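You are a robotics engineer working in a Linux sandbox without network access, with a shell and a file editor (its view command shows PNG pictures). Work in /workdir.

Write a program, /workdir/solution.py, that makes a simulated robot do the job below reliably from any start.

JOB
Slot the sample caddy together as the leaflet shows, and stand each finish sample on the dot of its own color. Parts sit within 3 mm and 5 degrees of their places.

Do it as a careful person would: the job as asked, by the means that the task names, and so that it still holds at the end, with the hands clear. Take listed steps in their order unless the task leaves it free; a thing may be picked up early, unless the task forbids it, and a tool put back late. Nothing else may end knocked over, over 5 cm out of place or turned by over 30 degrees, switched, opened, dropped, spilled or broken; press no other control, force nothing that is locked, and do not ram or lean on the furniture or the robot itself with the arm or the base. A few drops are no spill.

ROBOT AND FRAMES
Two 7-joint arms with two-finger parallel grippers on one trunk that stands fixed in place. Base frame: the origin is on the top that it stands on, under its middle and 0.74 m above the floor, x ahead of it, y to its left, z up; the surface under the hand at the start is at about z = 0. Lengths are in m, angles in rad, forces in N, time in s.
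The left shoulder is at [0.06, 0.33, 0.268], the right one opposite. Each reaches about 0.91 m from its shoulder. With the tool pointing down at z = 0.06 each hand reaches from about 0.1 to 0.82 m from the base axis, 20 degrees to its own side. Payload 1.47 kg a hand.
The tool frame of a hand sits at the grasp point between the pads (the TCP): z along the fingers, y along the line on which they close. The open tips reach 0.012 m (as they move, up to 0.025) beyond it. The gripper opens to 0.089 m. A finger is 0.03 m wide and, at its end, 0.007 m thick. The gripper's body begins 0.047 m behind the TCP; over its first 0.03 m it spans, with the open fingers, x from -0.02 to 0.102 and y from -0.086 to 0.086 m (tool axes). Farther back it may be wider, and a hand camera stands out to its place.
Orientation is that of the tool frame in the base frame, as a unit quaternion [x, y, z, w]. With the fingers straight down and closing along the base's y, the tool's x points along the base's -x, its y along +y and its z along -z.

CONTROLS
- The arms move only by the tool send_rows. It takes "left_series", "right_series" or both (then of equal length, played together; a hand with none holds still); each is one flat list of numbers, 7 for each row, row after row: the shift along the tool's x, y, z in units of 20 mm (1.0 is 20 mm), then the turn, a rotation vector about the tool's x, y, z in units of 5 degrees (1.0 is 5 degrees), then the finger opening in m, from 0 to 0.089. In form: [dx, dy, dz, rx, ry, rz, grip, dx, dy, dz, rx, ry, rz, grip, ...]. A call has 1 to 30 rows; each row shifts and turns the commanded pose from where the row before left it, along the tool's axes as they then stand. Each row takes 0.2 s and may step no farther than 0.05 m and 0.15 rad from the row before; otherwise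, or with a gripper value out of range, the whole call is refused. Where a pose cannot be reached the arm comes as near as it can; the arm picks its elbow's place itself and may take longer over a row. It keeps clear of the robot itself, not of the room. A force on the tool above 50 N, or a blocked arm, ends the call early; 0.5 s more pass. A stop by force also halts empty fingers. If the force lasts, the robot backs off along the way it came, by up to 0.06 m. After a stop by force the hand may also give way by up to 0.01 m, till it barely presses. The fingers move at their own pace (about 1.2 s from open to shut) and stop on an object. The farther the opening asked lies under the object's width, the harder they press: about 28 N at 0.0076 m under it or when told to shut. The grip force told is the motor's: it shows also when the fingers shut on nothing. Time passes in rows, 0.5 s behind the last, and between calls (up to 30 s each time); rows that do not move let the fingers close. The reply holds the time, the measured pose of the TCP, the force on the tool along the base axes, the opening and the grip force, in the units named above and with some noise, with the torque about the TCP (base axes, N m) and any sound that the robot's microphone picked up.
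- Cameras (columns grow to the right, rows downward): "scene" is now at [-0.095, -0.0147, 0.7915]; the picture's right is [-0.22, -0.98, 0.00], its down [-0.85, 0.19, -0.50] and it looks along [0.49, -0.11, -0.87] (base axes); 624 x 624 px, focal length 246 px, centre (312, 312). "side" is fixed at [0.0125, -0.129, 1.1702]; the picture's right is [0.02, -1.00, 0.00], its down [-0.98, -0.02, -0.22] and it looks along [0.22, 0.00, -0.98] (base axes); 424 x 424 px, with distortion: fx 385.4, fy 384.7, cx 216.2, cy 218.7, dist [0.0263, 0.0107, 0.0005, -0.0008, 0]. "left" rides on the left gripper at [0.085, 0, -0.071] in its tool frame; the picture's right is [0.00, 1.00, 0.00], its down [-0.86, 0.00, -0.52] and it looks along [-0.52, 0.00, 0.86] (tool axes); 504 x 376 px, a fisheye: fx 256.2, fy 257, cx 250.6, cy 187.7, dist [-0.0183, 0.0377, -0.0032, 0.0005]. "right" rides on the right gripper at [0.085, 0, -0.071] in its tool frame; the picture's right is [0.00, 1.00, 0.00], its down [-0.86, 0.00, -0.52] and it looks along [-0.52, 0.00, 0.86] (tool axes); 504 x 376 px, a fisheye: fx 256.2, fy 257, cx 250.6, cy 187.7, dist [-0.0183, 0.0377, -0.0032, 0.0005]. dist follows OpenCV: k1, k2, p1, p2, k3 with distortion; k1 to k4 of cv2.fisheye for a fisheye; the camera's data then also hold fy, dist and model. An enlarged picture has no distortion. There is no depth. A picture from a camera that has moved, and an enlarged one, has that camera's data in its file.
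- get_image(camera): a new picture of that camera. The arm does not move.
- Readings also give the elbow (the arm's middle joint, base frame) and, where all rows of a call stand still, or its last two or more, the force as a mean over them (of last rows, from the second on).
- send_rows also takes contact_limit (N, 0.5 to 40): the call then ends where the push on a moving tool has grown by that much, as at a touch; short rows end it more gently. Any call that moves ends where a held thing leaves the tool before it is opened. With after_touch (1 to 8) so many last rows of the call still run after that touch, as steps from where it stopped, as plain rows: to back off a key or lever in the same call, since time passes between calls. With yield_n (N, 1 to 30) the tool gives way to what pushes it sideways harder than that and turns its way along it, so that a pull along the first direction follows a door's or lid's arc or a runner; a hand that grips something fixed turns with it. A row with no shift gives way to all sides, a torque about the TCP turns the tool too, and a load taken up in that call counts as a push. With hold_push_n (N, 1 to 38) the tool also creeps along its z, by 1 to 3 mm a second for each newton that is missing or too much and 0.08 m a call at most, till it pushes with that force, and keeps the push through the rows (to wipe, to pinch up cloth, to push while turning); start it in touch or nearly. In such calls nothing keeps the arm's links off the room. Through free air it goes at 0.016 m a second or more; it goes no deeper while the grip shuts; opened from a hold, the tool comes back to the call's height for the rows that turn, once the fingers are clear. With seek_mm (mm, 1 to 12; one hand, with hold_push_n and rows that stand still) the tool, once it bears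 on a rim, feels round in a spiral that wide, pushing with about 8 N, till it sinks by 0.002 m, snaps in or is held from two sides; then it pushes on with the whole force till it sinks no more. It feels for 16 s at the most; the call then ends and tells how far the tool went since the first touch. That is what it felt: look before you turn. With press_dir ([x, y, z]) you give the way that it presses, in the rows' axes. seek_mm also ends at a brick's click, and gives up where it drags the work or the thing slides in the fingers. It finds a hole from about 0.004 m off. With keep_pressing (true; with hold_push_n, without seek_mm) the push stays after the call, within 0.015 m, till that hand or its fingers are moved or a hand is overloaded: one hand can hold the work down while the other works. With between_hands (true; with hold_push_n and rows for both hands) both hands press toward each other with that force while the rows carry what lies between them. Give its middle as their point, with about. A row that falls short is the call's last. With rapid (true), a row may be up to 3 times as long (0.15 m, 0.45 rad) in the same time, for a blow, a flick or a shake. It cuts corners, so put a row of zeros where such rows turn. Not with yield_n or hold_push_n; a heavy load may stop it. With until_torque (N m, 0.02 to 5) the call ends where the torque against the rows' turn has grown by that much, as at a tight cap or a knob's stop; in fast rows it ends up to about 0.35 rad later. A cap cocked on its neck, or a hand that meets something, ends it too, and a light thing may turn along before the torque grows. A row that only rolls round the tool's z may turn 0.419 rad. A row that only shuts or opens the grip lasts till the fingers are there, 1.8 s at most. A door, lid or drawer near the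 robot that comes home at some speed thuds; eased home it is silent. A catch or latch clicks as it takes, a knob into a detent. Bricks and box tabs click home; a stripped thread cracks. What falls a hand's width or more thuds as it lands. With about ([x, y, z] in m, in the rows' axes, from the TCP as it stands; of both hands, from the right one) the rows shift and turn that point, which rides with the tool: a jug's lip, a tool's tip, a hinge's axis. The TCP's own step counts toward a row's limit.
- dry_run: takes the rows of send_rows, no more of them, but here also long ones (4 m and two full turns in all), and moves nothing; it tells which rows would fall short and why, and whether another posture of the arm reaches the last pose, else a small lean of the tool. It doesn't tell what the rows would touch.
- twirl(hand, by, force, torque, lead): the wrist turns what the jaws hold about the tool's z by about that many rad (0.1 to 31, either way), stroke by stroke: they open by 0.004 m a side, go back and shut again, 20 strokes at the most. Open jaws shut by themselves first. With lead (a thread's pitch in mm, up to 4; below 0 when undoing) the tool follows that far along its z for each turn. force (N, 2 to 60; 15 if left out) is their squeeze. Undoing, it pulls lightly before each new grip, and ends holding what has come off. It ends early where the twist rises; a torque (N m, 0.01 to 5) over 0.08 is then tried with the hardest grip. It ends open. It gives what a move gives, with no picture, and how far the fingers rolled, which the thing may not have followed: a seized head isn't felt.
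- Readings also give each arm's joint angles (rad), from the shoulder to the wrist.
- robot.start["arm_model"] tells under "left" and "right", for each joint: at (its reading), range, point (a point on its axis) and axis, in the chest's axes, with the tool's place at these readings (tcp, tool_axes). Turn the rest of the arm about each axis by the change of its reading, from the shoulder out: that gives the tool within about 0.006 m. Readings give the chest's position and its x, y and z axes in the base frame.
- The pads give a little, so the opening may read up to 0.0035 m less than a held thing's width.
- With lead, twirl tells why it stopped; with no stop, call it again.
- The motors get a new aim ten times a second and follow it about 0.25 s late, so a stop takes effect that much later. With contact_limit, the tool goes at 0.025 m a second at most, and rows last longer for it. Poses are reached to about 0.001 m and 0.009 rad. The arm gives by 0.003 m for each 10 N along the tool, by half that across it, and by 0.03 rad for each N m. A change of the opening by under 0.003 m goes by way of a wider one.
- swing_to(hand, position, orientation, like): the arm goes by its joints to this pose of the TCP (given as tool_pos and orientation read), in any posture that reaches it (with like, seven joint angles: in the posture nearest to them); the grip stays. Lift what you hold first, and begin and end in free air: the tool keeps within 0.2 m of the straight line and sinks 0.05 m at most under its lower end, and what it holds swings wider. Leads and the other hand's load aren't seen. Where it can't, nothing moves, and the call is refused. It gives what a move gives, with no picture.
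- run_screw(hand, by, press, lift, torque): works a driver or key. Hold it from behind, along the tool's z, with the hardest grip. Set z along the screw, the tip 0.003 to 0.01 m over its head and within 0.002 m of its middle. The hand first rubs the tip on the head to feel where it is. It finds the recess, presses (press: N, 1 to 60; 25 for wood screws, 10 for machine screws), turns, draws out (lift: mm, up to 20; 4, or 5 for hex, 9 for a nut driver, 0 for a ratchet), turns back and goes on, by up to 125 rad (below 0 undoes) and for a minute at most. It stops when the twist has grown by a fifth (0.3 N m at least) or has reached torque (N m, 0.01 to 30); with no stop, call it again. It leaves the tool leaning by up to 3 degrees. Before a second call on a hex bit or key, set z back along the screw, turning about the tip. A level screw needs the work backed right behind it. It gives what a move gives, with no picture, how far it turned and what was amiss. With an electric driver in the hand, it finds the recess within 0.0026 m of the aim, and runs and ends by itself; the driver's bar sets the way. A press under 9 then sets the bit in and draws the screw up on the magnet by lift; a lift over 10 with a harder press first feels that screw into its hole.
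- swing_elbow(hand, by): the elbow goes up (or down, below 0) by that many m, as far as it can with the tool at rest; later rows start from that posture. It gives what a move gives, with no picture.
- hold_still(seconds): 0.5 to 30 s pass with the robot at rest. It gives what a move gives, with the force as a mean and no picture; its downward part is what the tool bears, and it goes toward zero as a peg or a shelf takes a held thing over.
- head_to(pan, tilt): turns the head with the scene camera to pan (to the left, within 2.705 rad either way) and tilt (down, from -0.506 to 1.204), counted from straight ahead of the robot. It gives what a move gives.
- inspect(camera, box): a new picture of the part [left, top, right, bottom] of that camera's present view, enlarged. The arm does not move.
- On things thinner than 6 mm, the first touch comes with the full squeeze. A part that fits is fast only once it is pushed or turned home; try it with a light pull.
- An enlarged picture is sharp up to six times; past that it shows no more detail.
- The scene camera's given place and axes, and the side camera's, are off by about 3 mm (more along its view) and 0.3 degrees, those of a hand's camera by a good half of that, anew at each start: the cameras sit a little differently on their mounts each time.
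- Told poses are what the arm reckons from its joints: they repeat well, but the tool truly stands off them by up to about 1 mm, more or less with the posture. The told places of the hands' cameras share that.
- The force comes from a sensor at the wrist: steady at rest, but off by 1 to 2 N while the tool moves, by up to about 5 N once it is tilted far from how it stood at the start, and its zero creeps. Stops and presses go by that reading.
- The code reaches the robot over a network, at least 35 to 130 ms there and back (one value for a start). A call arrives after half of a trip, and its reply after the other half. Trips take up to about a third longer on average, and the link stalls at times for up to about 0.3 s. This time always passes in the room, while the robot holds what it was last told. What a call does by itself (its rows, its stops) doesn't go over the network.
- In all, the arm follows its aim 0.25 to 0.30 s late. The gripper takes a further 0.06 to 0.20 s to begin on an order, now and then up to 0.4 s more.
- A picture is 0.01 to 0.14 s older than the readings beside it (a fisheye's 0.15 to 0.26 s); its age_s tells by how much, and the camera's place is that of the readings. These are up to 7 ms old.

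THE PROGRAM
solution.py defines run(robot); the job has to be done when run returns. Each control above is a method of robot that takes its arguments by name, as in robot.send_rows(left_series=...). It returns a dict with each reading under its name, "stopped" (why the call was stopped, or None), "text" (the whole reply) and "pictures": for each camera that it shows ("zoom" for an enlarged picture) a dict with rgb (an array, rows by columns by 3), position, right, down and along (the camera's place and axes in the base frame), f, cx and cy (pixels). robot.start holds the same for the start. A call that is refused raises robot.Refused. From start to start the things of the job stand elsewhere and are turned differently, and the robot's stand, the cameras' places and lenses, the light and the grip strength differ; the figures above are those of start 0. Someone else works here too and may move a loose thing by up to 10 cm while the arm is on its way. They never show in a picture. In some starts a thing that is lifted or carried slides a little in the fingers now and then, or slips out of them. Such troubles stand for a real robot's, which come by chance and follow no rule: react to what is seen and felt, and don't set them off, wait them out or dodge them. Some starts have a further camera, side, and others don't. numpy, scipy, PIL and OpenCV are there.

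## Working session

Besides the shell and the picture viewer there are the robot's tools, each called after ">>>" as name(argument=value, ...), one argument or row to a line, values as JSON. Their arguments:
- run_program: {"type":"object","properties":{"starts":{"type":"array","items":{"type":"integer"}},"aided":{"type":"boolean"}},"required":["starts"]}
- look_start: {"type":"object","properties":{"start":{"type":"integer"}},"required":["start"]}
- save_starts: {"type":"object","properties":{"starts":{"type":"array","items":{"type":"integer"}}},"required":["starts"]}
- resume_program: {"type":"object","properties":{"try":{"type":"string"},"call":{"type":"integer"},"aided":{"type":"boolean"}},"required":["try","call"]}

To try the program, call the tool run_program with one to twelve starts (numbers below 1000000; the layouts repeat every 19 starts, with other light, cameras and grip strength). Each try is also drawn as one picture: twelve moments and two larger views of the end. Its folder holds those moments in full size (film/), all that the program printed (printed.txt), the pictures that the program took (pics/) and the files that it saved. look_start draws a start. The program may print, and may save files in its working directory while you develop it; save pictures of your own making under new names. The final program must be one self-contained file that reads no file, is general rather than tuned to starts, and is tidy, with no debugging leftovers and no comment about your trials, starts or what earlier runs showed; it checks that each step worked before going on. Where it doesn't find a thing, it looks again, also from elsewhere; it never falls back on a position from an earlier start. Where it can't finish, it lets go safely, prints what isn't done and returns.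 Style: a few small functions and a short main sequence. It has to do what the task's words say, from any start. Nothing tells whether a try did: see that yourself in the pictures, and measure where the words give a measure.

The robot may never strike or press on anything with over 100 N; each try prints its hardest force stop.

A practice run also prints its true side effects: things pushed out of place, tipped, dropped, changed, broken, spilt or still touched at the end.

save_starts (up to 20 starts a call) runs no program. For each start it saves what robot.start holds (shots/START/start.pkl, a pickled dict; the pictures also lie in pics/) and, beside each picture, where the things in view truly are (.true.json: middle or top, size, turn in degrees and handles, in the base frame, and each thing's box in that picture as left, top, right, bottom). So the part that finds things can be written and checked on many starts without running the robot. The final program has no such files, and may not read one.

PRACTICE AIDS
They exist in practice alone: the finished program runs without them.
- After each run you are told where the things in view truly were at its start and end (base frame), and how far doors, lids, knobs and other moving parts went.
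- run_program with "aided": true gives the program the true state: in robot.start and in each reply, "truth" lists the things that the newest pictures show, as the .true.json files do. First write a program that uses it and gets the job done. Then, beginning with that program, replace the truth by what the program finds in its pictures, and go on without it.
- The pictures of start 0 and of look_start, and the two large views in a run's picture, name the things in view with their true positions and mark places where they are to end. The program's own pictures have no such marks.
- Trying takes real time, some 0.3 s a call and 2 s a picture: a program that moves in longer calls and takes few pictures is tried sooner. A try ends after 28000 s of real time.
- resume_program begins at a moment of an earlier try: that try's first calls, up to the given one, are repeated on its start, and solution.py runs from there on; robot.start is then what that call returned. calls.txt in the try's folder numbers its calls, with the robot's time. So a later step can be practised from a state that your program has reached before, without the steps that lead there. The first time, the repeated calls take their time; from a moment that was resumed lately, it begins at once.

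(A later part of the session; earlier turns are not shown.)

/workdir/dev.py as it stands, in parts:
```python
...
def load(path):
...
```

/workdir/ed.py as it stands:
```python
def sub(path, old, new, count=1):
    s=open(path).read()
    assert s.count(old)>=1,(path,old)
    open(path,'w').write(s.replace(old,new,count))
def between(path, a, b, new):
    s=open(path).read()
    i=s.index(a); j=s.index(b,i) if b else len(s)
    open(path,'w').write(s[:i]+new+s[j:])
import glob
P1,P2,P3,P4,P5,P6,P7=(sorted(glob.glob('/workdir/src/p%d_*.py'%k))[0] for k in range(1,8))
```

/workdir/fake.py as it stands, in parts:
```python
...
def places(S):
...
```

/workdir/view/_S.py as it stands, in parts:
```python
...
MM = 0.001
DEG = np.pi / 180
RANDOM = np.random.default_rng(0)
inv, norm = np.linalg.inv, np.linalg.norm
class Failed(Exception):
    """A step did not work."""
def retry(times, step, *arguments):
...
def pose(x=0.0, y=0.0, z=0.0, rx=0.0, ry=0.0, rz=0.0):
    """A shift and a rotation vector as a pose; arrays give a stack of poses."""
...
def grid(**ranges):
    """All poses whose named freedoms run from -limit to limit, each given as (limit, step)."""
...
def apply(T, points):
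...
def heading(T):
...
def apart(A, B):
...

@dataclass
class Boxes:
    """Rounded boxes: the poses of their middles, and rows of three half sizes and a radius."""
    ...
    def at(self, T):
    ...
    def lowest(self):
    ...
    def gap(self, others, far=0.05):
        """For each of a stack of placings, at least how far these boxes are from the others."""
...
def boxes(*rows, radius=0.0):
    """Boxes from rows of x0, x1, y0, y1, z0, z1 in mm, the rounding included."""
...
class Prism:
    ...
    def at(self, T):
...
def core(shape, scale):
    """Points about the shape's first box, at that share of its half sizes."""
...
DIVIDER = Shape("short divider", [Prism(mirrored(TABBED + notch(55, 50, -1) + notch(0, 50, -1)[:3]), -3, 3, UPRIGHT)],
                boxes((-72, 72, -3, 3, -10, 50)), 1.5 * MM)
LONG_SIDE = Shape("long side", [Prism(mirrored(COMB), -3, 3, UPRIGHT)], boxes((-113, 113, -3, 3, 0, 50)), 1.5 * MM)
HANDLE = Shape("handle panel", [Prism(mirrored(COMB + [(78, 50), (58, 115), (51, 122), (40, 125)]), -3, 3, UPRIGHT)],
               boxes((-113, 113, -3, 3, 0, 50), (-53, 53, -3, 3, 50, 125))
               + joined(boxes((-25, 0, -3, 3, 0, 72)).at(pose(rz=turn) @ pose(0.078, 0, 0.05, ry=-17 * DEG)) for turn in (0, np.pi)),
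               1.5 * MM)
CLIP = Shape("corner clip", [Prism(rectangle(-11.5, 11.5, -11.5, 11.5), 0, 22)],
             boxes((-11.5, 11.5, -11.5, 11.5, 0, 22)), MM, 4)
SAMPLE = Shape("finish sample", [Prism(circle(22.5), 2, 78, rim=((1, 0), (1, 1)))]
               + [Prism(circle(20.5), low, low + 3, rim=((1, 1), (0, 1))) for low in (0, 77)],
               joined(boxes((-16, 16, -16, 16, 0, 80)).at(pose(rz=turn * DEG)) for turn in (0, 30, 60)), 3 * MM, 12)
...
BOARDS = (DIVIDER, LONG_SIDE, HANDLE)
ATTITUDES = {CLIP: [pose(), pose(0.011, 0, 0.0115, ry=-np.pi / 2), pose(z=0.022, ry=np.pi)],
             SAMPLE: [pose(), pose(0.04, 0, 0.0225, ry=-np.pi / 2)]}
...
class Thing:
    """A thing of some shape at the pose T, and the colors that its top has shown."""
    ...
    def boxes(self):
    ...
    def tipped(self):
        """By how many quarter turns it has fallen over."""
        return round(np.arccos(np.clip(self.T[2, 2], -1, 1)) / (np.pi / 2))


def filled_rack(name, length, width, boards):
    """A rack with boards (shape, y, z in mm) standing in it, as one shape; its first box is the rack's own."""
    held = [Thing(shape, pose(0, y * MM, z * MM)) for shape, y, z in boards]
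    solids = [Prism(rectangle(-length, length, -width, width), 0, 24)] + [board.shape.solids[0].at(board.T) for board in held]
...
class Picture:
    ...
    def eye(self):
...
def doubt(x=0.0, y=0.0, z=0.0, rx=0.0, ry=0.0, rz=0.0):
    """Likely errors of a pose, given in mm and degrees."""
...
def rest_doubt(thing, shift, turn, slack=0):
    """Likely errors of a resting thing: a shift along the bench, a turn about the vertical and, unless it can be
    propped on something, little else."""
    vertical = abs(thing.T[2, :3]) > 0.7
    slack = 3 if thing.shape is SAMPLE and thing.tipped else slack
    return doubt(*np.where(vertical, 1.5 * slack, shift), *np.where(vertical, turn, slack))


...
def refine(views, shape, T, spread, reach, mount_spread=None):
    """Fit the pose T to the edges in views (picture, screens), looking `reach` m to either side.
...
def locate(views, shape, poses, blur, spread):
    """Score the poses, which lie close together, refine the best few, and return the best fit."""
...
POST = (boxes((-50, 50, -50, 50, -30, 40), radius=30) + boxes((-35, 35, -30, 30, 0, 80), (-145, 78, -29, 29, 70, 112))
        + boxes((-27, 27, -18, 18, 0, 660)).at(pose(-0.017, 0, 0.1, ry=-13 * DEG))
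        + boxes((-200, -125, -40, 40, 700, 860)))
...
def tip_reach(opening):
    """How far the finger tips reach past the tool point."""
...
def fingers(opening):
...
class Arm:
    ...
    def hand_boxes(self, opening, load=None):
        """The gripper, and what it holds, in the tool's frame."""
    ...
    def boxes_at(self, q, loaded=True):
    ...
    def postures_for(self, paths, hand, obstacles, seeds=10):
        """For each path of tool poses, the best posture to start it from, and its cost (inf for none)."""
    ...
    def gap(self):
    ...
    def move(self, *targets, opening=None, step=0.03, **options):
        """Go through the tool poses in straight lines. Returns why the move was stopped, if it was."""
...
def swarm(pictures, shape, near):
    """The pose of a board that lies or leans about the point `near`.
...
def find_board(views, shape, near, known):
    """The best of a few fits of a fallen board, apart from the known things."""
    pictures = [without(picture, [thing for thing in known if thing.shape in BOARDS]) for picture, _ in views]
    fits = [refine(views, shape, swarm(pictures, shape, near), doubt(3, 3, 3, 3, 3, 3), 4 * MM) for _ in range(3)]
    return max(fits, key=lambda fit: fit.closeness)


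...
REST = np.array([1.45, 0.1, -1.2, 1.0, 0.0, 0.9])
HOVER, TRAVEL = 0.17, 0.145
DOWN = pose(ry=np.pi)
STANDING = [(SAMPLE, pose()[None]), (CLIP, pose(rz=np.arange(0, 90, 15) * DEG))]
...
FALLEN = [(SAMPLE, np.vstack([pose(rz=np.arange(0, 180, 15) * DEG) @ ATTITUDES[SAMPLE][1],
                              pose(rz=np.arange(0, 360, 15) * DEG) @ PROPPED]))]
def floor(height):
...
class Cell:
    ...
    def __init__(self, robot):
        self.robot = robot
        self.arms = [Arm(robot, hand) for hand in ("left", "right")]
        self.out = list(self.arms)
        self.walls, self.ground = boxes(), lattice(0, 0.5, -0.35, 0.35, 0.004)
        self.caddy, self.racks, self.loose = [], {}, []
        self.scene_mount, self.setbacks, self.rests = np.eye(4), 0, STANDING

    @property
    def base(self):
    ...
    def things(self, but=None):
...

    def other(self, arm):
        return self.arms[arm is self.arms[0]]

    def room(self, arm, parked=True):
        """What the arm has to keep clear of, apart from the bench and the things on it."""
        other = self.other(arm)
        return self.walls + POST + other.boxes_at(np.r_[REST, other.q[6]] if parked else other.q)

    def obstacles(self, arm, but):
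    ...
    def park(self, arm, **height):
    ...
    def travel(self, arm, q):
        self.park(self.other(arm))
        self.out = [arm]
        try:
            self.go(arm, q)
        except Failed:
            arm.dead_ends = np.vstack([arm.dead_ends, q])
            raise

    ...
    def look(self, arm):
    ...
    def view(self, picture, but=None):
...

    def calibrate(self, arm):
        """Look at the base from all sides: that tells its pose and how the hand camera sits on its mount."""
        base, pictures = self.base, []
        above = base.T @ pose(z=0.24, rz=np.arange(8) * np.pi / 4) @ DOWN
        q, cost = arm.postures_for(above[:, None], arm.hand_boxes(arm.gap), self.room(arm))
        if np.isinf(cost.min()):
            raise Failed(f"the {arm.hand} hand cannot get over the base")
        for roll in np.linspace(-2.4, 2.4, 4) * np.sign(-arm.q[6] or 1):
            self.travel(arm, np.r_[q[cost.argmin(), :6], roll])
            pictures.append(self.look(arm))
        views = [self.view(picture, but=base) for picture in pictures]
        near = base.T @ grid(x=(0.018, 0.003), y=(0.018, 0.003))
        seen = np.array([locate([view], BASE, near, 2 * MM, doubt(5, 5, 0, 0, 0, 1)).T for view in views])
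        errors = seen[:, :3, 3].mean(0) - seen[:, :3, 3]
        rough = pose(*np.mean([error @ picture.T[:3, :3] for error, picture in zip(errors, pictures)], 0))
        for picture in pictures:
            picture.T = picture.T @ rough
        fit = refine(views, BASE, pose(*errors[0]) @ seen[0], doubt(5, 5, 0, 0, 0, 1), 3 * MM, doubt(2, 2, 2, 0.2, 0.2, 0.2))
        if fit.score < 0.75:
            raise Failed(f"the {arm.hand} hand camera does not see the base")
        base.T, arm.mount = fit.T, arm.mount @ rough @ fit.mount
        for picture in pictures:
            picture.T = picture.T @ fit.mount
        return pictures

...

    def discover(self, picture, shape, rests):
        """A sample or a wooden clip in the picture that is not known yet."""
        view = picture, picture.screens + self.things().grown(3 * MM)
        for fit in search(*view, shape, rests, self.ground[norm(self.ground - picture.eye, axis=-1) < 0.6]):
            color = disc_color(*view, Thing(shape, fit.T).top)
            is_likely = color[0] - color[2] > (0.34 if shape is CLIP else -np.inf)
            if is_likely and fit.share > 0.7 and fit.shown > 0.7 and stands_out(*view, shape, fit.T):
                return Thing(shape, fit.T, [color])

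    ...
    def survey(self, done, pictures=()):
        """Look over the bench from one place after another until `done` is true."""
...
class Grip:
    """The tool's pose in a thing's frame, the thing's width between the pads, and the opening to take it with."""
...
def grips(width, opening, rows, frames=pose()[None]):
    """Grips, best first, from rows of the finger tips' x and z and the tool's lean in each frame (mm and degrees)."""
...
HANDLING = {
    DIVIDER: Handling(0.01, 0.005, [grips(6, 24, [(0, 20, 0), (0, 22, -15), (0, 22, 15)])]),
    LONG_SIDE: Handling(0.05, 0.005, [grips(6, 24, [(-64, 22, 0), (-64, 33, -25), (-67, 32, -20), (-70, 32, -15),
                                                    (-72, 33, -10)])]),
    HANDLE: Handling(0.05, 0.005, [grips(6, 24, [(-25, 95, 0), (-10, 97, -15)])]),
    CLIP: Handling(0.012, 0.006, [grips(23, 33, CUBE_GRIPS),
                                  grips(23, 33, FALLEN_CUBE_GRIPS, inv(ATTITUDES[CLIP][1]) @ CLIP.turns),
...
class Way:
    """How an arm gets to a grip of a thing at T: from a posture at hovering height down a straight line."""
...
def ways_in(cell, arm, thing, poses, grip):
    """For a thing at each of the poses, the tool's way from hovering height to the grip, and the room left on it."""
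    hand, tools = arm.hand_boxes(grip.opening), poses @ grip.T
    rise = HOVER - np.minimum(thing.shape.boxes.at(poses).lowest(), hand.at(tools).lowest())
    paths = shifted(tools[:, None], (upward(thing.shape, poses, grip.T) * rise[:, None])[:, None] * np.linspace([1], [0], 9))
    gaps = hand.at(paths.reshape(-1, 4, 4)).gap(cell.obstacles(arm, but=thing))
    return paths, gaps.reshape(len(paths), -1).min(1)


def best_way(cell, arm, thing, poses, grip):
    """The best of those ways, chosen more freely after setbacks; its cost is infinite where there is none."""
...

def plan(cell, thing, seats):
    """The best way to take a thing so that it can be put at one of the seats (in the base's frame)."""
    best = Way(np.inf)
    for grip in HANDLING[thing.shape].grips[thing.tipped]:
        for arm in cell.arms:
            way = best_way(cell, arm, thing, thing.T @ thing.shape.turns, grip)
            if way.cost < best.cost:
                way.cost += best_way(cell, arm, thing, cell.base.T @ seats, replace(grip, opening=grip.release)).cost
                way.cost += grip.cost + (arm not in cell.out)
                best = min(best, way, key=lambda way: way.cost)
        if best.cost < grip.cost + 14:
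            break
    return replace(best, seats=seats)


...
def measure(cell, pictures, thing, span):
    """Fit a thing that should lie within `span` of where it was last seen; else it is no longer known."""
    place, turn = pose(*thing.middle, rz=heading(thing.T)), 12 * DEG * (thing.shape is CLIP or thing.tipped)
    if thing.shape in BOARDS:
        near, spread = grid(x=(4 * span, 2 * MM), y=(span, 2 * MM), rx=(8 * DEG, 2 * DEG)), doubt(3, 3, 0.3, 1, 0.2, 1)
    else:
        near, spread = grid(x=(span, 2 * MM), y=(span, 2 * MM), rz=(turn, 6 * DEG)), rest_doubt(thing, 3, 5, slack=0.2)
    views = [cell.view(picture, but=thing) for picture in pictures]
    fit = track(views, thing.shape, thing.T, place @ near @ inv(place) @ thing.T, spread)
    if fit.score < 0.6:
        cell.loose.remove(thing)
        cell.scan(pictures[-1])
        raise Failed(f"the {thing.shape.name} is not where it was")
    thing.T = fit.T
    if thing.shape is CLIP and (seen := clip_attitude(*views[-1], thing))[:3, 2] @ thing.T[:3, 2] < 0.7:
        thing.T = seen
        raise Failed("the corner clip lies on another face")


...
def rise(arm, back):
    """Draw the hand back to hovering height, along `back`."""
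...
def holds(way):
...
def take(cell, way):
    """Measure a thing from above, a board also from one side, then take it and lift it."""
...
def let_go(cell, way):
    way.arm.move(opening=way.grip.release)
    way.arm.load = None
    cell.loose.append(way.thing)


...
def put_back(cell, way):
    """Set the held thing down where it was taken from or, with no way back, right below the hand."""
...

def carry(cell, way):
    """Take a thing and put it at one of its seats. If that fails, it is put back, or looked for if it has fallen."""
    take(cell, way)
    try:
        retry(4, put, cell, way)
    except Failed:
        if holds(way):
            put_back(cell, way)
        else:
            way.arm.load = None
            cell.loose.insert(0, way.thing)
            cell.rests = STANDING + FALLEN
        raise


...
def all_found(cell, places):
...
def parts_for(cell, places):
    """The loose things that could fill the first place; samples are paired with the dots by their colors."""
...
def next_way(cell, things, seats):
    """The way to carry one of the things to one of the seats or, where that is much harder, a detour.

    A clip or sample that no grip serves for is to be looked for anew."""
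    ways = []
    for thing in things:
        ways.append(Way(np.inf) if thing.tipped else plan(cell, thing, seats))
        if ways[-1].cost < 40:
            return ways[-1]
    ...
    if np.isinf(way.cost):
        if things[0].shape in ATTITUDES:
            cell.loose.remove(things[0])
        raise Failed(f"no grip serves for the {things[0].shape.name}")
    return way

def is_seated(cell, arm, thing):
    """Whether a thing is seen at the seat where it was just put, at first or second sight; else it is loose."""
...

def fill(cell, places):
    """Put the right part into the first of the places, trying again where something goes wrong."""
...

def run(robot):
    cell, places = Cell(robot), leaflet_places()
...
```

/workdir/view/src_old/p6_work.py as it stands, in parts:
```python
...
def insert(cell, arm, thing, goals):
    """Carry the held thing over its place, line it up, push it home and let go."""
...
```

View /workdir/view/a.png

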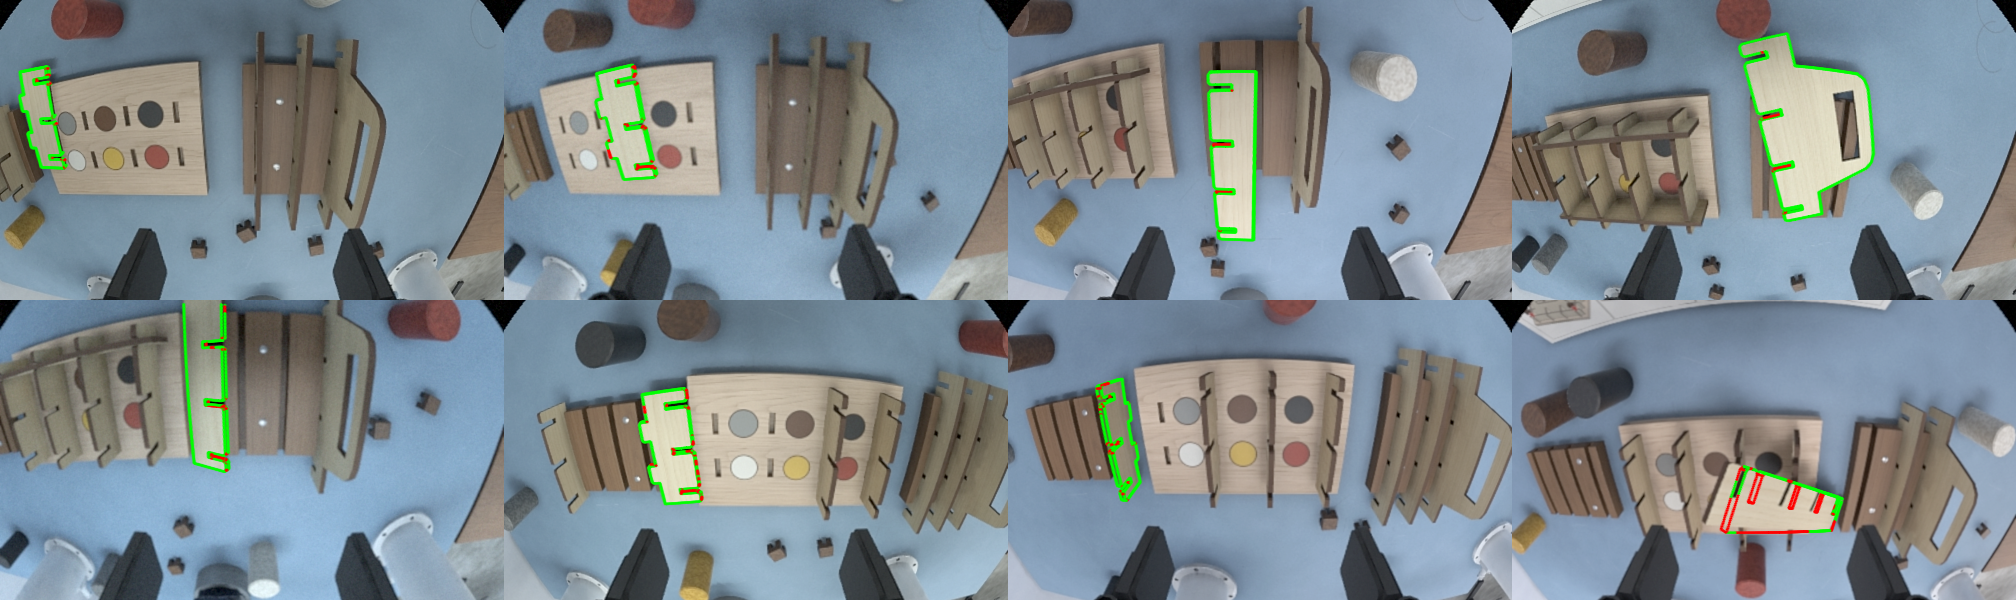

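```bash
cd /workdir && cp -r src view/src_027 && python3 - <<'E'
from ed import *
sub(P4,'''    fits = [refine(views, shape, swarm(pictures, shape, near), doubt(3, 3, 3, 3, 3, 3), 4 * MM) for _ in range(3)]
''','''    along, spread = grid(x=(0.03, 0.002)), doubt(3, 3, 3, 3, 3, 3)
    fits = [locate(views, shape, swarm(pictures, shape, near) @ along, 2 * MM, spread) for _ in range(3)]
''')
sub(P1,'''        return round(np.arccos(np.clip(self.T[2, 2], -1, 1)) / (np.pi / 2))
''','''        return round(np.arccos(np.clip(self.T[2, 2], -1, 1)) / (np.pi / 2))

    @property
    def is_lying_board(self):
        return self.shape in BOARDS and self.tipped > 0
''')
sub(P2,"slack = 3 if thing.shape is SAMPLE and thing.tipped else slack","slack = 3 if thing.tipped and thing.shape is not CLIP else slack")
# cell
sub(P5,'''        self.scene_mount, self.setbacks, self.rests = np.eye(4), 0, STANDING
''','''        self.scene_mount, self.setbacks, self.rests = np.eye(4), 0, STANDING
        self.last_let_go = self.arms[0].tool[:3, 3]
''')
sub(P5,'''    def other(self, arm):''','''    def forget(self, thing):
        self.loose = [other for other in self.loose if other is not thing]

    def other(self, arm):''')
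sub(P5,'''        """What the arm has to keep clear of, apart from the bench and the things on it."""
        other = self.other(arm)
        return self.walls + POST + other.boxes_at(np.r_[REST, other.q[6]] if parked else other.q)
''','''        """What the arm has to keep clear of, apart from the bench and the things on it. A loaded arm is not parked."""
        other = self.other(arm)
        q = np.r_[REST, other.q[6]] if parked and not other.load else other.q
        return self.walls + POST + other.boxes_at(q, loaded=not parked)
''')
sub(P5,'''        self.park(self.other(arm))
        self.out = [arm]
        try:''','''        if not self.other(arm).load:
            self.park(self.other(arm))
        self.out.add(arm)
        try:''')
sub(P5,"self.out = list(self.arms)","self.out = set(self.arms)")
between(P5,'    def calibrate(self, arm):','        views = [self.view(picture, but=base)','''    def look_round(self, arm, T):
        """Pictures of the place T from four sides."""
        above, pictures = T @ pose(z=0.24, rz=np.arange(8) * np.pi / 4) @ DOWN, []
        q, cost = arm.postures_for(above[:, None], arm.hand_boxes(arm.gap), self.room(arm))
        if np.isinf(cost.min()):
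            raise Failed(f"the {arm.hand} hand cannot get to where it could look")
        for roll in np.linspace(-2.4, 2.4, 4) * np.sign(-arm.q[6] or 1):
            self.travel(arm, np.r_[q[cost.argmin(), :6], roll])
            pictures.append(self.look(arm))
        return pictures

    def calibrate(self, arm):
        """Look at the base from all sides: that tells its pose and how the hand camera sits on its mount."""
        base, pictures = self.base, self.look_round(arm, self.base.T)
''')
sub(P5,'''    def discover(self, picture, shape, rests):''','''    def find_lost_board(self, shape):
        """Look for a board about where a hand last let go, and farther off after setbacks."""
        near = self.last_let_go * [1, 1, 0] + [*RANDOM.normal(0, 0.008 * self.setbacks, 2), 0.03]
        views = [self.view(picture) for picture in self.look_round(self.arms[int(near[1] < 0)], pose(*near))]
        fit = find_board(views, shape, near, self.caddy + self.loose)
        if fit.score < 0.65:
            raise Failed(f"the {shape.name} has fallen and is not found")
        self.loose.insert(0, Thing(shape, fit.T))
        return self.loose[0]

    def discover(self, picture, shape, rests):''')
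# grips
sub(P6,'''@dataclass
class Handling:''','''def edge_grips(*places):
    """Grips across a board that lies flat or aslant, from rows of their distance along it, middle and width (mm)."""
    found = []
    for slant, (x, middle, width) in itertools.product(np.array([0, 15, -15, 30, -30]) * DEG, places):
        across, high = abs(pose(rz=slant)[:2, :2]) @ [width, 6]
        frames = pose(z=middle * MM, rx=slant + np.array([1, -1]) * np.pi / 2)
        found += grips(across, across + 10, [(end, 0.6 - high / 2, 0) for end in {x, -x}], frames)
    return [replace(grip, cost=0.5 * rank) for rank, grip in enumerate(found)]


@dataclass
class Handling:''')
between(P6,'    DIVIDER: Handling(','    CLIP: Handling(','''    DIVIDER: Handling(0.01, 0.005, [grips(6, 24, [(0, 20, 0), (0, 22, -15), (0, 22, 15), (-20, 20, 0)]),
                                    edge_grips((28, 20, 60), (57, 25, 50)), []]),
    LONG_SIDE: Handling(0.05, 0.005, [grips(6, 24, [(-64, 22, 0), (-64, 33, -25), (-67, 32, -20), (-70, 32, -15),
                                                    (-72, 33, -10)]),
                                      edge_grips((0, 25, 50), (64, 25, 50), (96, 25, 50)), []]),
    HANDLE: Handling(0.05, 0.005, [grips(6, 24, [(-25, 95, 0), (-10, 97, -15)]), edge_grips((96, 25, 50)), []]),
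''')
sub(P6,"    rise = HOVER - np.minimum(thing.shape.boxes.at(poses).lowest(), hand.at(tools).lowest())\n",
"    rise = np.maximum(HOVER - np.minimum(thing.shape.boxes.at(poses).lowest(), hand.at(tools).lowest()), 0.1)\n")
between(P6,'def plan(cell, thing, seats):','        if best.cost < grip.cost + 14','''def plan(cell, thing, seats):
    """The best way to take a thing so that it can be put at one of the seats (in the base's frame).

    A lying board only has to be taken: the other hand will put it in."""
    best = Way(np.inf)
    for grip in HANDLING[thing.shape].grips[thing.tipped]:
        for arm in (arm for arm in cell.arms if not arm.load):
            way = best_way(cell, arm, thing, thing.T @ thing.shape.turns, grip)
            if way.cost < best.cost and not thing.is_lying_board:
                way.cost += best_way(cell, arm, thing, cell.base.T @ seats, replace(grip, opening=grip.release)).cost
            way.cost += grip.cost + (arm not in cell.out)
            best = min(best, way, key=lambda way: way.cost)
''')
between(P6,'    if thing.shape in BOARDS:\n        near, spread','    else:\n        near, spread','''    if thing.shape in BOARDS and not thing.tipped:
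        near = grid(x=(4 * span, 2 * MM), y=(span, 2 * MM), rx=(8 * DEG, 2 * DEG), rz=(4 * DEG * (cell.setbacks > 0), 2 * DEG))
        spread = doubt(3, 3, 1.5, 1, 1, 1) if cell.setbacks else doubt(3, 3, 0.3, 1, 0.2, 1)
''')
s=open(P6).read().replace("cell.loose.remove(thing)","cell.forget(thing)");open(P6,'w').write(s)
sub(P6,'''    way.arm.load = None
    cell.loose.append(way.thing)
''','''    way.arm.load, cell.last_let_go = None, way.arm.tool[:3, 3]
    cell.loose.append(way.thing)
''')
between(P6,'def carry(cell, way):',None,'''def hand_over(cell, held):
    """Hold a board, taken by its edges, upright in the air, and let the other hand take it by its faces."""
    giver, inward = held.arm, -1 if held.arm.hand == "left" else 1
    if not holds(held):
        raise Failed(f"the {held.thing.shape.name} has left the fingers")
    tools = pose(0.35, 0, 0.25) @ grid(x=(0.05, 0.05), y=(0.1, 0.1), rz=(np.pi, np.pi / 8)) @ inv(giver.load.T)
    tools = tools[inward * tools[:, 1, 2] > 0.3]
    q, cost = giver.postures_for(tools[:, None], giver.hand_boxes(giver.gap, giver.load), cell.room(giver) + floor(TRAVEL))
    if np.isinf(cost.min()):
        raise Failed(f"the {giver.hand} hand cannot hold the {held.thing.shape.name} out")
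    cell.travel(giver, q[np.argmin(cost + RANDOM.uniform(0, 2, len(cost)))])
    way = plan(cell, Thing(held.thing.shape, giver.tool @ giver.load.T), held.seats)
    if np.isinf(way.cost):
        raise Failed(f"the {held.thing.shape.name} cannot be handed over")
    take(cell, way)
    giver.load = None
    giver.move(opening=held.grip.opening)
    giver.move(giver.aim @ pose(z=-0.06))
    return way


def carry(cell, way):
    """Take a thing and put it at one of its seats. If that fails, it is put back, or looked for if it has fallen.

    Returns the way of the hand that put it there."""
    take(cell, way)
    try:
        if way.thing.is_lying_board:
            way = retry(3, hand_over, cell, way)
        retry(4, put, cell, way)
        return way
    except Failed:
        if holds(way):
            put_back(cell, way)
        else:
            way.arm.load, cell.last_let_go = None, way.arm.tool[:3, 3]
            cell.loose.insert(0, way.thing)
            cell.rests = STANDING + FALLEN
        raise


def drag(cell, thing):
    """Draw a fallen board with the finger tips to where it lies as well and has more room for the fingers."""
    touch, points = Grip(DOWN @ pose(z=-tip_reach(0) - 0.005), 0, 0), core(thing.shape, 0.7)
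    points = apply(thing.T, points[points[:, 1] == 0])
    ways = (best_way(cell, arm, thing, pose(*point, rz=heading(thing.T) + np.arange(4) * np.pi / 2), touch)
            for point in sorted(points, key=lambda point: norm(point - thing.middle)) for arm in cell.arms)
    if not (way := next((way for way in ways if way.cost < 100), None)):
        raise Failed(f"the {thing.shape.name} lies out of reach")
    arm, tool, shifts = way.arm, way.T @ touch.T, grid(x=(0.06, 0.015), y=(0.06, 0.015))
    around, moving = cell.obstacles(arm, but=thing), thing.boxes.at(pose(z=0.003)) + arm.hand_boxes(0).at(tool)
    passage = np.min([moving.at(pose(*part * shifts[:, :3, 3].T)).gap(around) for part in (0.33, 0.67, 1)], 0)
    support = Boxes(shifts[:, None] @ pose(*thing.middle), np.zeros((1, 4))).gap(around)
    room = np.max([arm.hand_boxes(grip.opening + 0.008).at(shifts @ T @ grip.T).gap(around)
                   for grip in HANDLING[thing.shape].grips[1] for T in thing.T @ thing.shape.turns], 0)
    worth = 3 * np.minimum(passage, 0) + np.minimum(room, MM) - 0.2 * support - 0.01 * abs(apart(shifts, pose()) - 0.04)
    cell.travel(arm, way.posture)
    arm.move(opening=0)
    arm.move(pose(z=-0.012) @ tool, contact_limit=5)
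    arm.move(shifts[np.argmax(worth + RANDOM.uniform(0, 0.1 * MM * cell.setbacks, len(worth)))] @ arm.aim, step=0.005, hold_push_n=6)
    cell.forget(thing)
    cell.last_let_go = arm.tool[:3, 3]
    rise(arm, np.array([0, 0, 1]))
''')
sub(P7,'''    A clip or sample that no grip serves for is to be looked for anew."""''','''    A thing that no grip serves for is to be looked for anew."""''')
sub(P7,'''        if things[0].shape in ATTITUDES:
            cell.loose.remove(things[0])
''','''        cell.forget(things[0])
''')
between(P7,'def fill(cell, places):','def run(robot):','''def way_to_lost_board(cell, shape, seats):
    """Find a board that has fallen, and the way to take it; where there is none, drag it aside."""
    thing = cell.find_lost_board(shape)
    way = plan(cell, thing, seats)
    if np.isinf(way.cost):
        drag(cell, thing)
        raise Failed(f"the {shape.name} lies where it cannot be taken")
    return way


def fill(cell, places):
    """Put the right part into the first of the places, trying again where something goes wrong."""
    place = places[0]
    seats, trouble = place.T @ place.shape.turns, f"the {place.shape.name} does not stay in its place"
    for cell.setbacks in range(12):
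        cell.loose = [thing for thing in cell.loose if not thing.is_lying_board]
        is_lost = place.shape in BOARDS and not all_found(cell, [other for other in places if other.shape is place.shape])
        cell.survey(lambda: is_lost or all_found(cell, places))
        try:
            way = way_to_lost_board(cell, place.shape, seats) if is_lost else next_way(cell, parts_for(cell, places), seats)
            way = carry(cell, way)
            if way.seats is seats and is_seated(cell, way.arm, way.thing):
                cell.forget(way.thing)
                return cell.caddy.append(way.thing)
        except Failed as failure:
            trouble = str(failure)
    raise Failed(trouble)


''')
E
cat fake.py; cat res.py; sed -n 1,40p t_plan.py
```

```text
"""A cell built from a saved start and its true places, with a robot that only keeps its joint angles."""
import pickle,numpy as np
from truth import truth
def cell_for(S,i):
    class R:
        Refused=ValueError
    r=R();r.start=pickle.load(open(f'/workdir/shots/{i}/start.pkl','rb'))
    c=S.Cell(r);p=c.picture(r.start['pictures']['scene'])
    c.bench,c.ground,c.walls=S.find_bench(p,p.screens)
    T=truth(i);yaw=-0.1047
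    TR=[S.pose(*np.mean([t['centre'][:2] for t in T if t['name'] in n],0),rz=yaw) for n in (['short divider'],['long side','handle panel'])]
    base=TR[0]@S.pose(0,-0.2455,0.02)
    c.caddy=[S.Thing(S.BASE,base)]
    c.start_walls=c.walls
    c.walls=c.walls[:3]+S.boxes((-8,300,-217,217,-50,315)).at(base@S.pose(0.219,0,-0.02,ry=S.LEAFLET_LEAN))
    for (shape,boards),t in zip(S.RACKS,TR):
        c.racks[shape]=shape.boxes[:1].at(t);c.loose+=[S.Thing(b.shape,t@b.T) for b in boards]
    for t in T:
        sh=S.CLIP if 'clip' in t['name'] else S.SAMPLE if 'sample' in t['name'] else None
        if sh: c.loose.append(S.Thing(sh,S.pose(*t['centre'][:2],rz=np.radians(t['yaw'])),[t['name'].split()[0]]))
    for a in c.arms:
        a.reading=dict(a.reading)
        def swing(q,a=a): a.reading[f'{a.hand}_joint angles']=list(q);a.aim=a.tool_at(np.array(q));a.swings=getattr(a,'swings',0)+1
        a.swing=swing
    return c
def places(S):
    MM=S.MM
    return ([(S.DIVIDER,S.pose(0,y*MM)) for y in S.SLOTS_Y]+[(S.LONG_SIDE,S.pose(x*MM,rz=np.pi/2)) for x in S.SIDES_X]+[(S.HANDLE,S.pose(rz=np.pi/2))]
      +[(S.CLIP,S.pose(x*MM,y*MM,38*MM)) for x in S.SIDES_X for y in (96,-96)]+[(S.SAMPLE,S.pose(x*MM,y*MM)) for x,y in S.DOTS])
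RESUME, RESUME_CALL = "/workdir/runs/022_start85/state_16_621.pkl", 635
import build,time,fake,sys
from dev import *
S=build.module();MM=S.MM
FALL=sys.argv[1]=='fall';rng=np.random.default_rng(int(sys.argv[2]))
_route=S.Arm.route
def route(a,goal,obstacles,height):
    try: return _route(a,goal,obstacles,height)
    except S.Failed:
        ends=np.array([a.q,goal]);hand=a.hand_boxes(a.gap,a.load);pl=hand.at(a.tool_at(ends))
        0 and print('ROUTE',a.hand,'load',bool(a.load),*ends,'clear',a.clearance(ends,hand,obstacles)*1e3,'hand',pl.gap(obstacles)*1e3,'low',pl.lowest()*1e3,'tools',*a.tool_at(ends)[:,:3,3]*1e3,*a.tool_at(ends)[:,:3,2],'line',a.room_left(np.linspace(*ends,12),obstacles,height)*1e3);raise
S.Arm.route=route
def fall(c,t):
    att=S.ATTITUDES[t.shape][1 if t.shape is S.SAMPLE or rng.random()<0.7 else 2]
    obst=c.things(but=t)+c.room(c.arms[0])+c.room(c.arms[1])+c.arms[0].balls[c.arms[0].link<1]+c.arms[1].balls[c.arms[1].link<1]
    for _ in range(50):
        a,yaw=rng.uniform(0,2*np.pi,2)
        if t.shape is S.SAMPLE and rng.random()<0.6: yaw=a+np.pi/2
        d=np.linspace(0,rng.uniform(0.03,0.16),60)
        Ts=S.pose(t.T[0,3]+d*np.cos(a),t.T[1,3]+d*np.sin(a),rz=yaw)@att
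        g=t.shape.boxes.at(Ts).gap(obst)
        if g[0]>0:
            k=np.argmax(g<0)-1 if (g<0).any() else -1
            t.T=Ts[k];return g[k]
for i in map(int,sys.argv[3:]):
    c=fake.cell_for(S,i);t0=time.time();line=f'{i}: '
    w=c.walls;c.walls=c.start_walls
    try:
        for a in c.arms: c.park(a,height=min(0.24,a.tool[2,3]-0.04))
    except S.Failed as e: line+=f'PARK {e} '
    c.walls=w
    order=['grey','brown','black','white','yellow','red']
    def carry(c,way):
        global line
        t=way.thing;arm=way.arm;g=[n for n,x in enumerate(S.HANDLING[t.shape].grips[t.tipped]) if x is way.grip][0]
        c.travel(arm,way.posture);arm.load=S.Thing(t.shape,S.inv(way.grip.T))
        try:
            w2=S.best_way(c,arm,t,c.base.T@way.seats,S.replace(way.grip,opening=way.grip.release));c.travel(arm,w2.posture)
        finally: arm.load=None
        t.T=w2.T
        line+=f' {t.shape.name.split()[-1][0]}{arm.hand[0].upper()}{g}({way.cost:.0f})'+(f'{(t.middle[:2]*1e3).round()}' if FALL and t.middle[2]<0.045 else '')
```

```bash
cd /workdir; ls; wc -l src/*; cat build.py; ls view | head -50
```

```text
__pycache__
bdrop.py
build.py
cam.py
dev.py
drop.py
e1.py
e2.py
e3.py
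e4.py
e5.py
ed.py
ev.sh
exp.py
fake.py
kin.py
lg.sh
log.py
m2.py
ov.py
pics
rect.py
res.py
runs
sheet.py
shots
slip.py
solution.py
src
start0
t1.py
t2.py
t3.py
t4.py
t5.py
t6.py
t7.py
t_bench.py
t_cal.py
t_col.py
t_crop.py
t_crops.py
t_dir.py
t_fb.py
t_held.py
t_lying.py
t_map.py
t_notch.py
t_plan.py
t_reg.py
t_samp.py
t_scan.py
t_seat.py
t_seat2.py
t_slip.py
t_time.py
t_x.py
t_y.py
truth.py
view
  314 src/p1_geometry.py
  202 src/p2_vision.py
  253 src/p3_arm.py
  167 src/p4_bench.py
  257 src/p5_cell.py
  375 src/p6_work.py
  155 src/p7_job.py
 1723 total
import glob,sys
def text(extra=None,upto=9):
    s=''.join(open(f).read() for f in sorted(glob.glob('/workdir/src/p[0-9]*.py')) if int(f.split('/p')[-1][0])<=upto)
    return s+''.join(open(e).read() for e in (extra.split(',') if extra else []))
def module(upto=9,extra=None):
    import types
    open('/workdir/view/_S.py','w').write(text(extra,upto))
    m=types.ModuleType('S');sys.modules['S']=m
    exec(compile(text(extra,upto),'/workdir/view/_S.py','exec'),m.__dict__);return m
if __name__=='__main__':
    source=text(sys.argv[1] if len(sys.argv)>1 else None).rstrip('\n')+'\n'
    open('/workdir/solution.py','w').write(source)
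_S.py
a.png
a.txt
b.png
b.txt
c.png
f0.txt
f1.txt
fallen.pkl
held_long.pkl
l1.txt
l2.txt
map.png
o1.txt
o2.txt
p0.txt
p1.txt
plan.txt
res.pkl
src_015
src_018
src_021
src_021b
src_023
src_026
src_027
src_old
x.png
```

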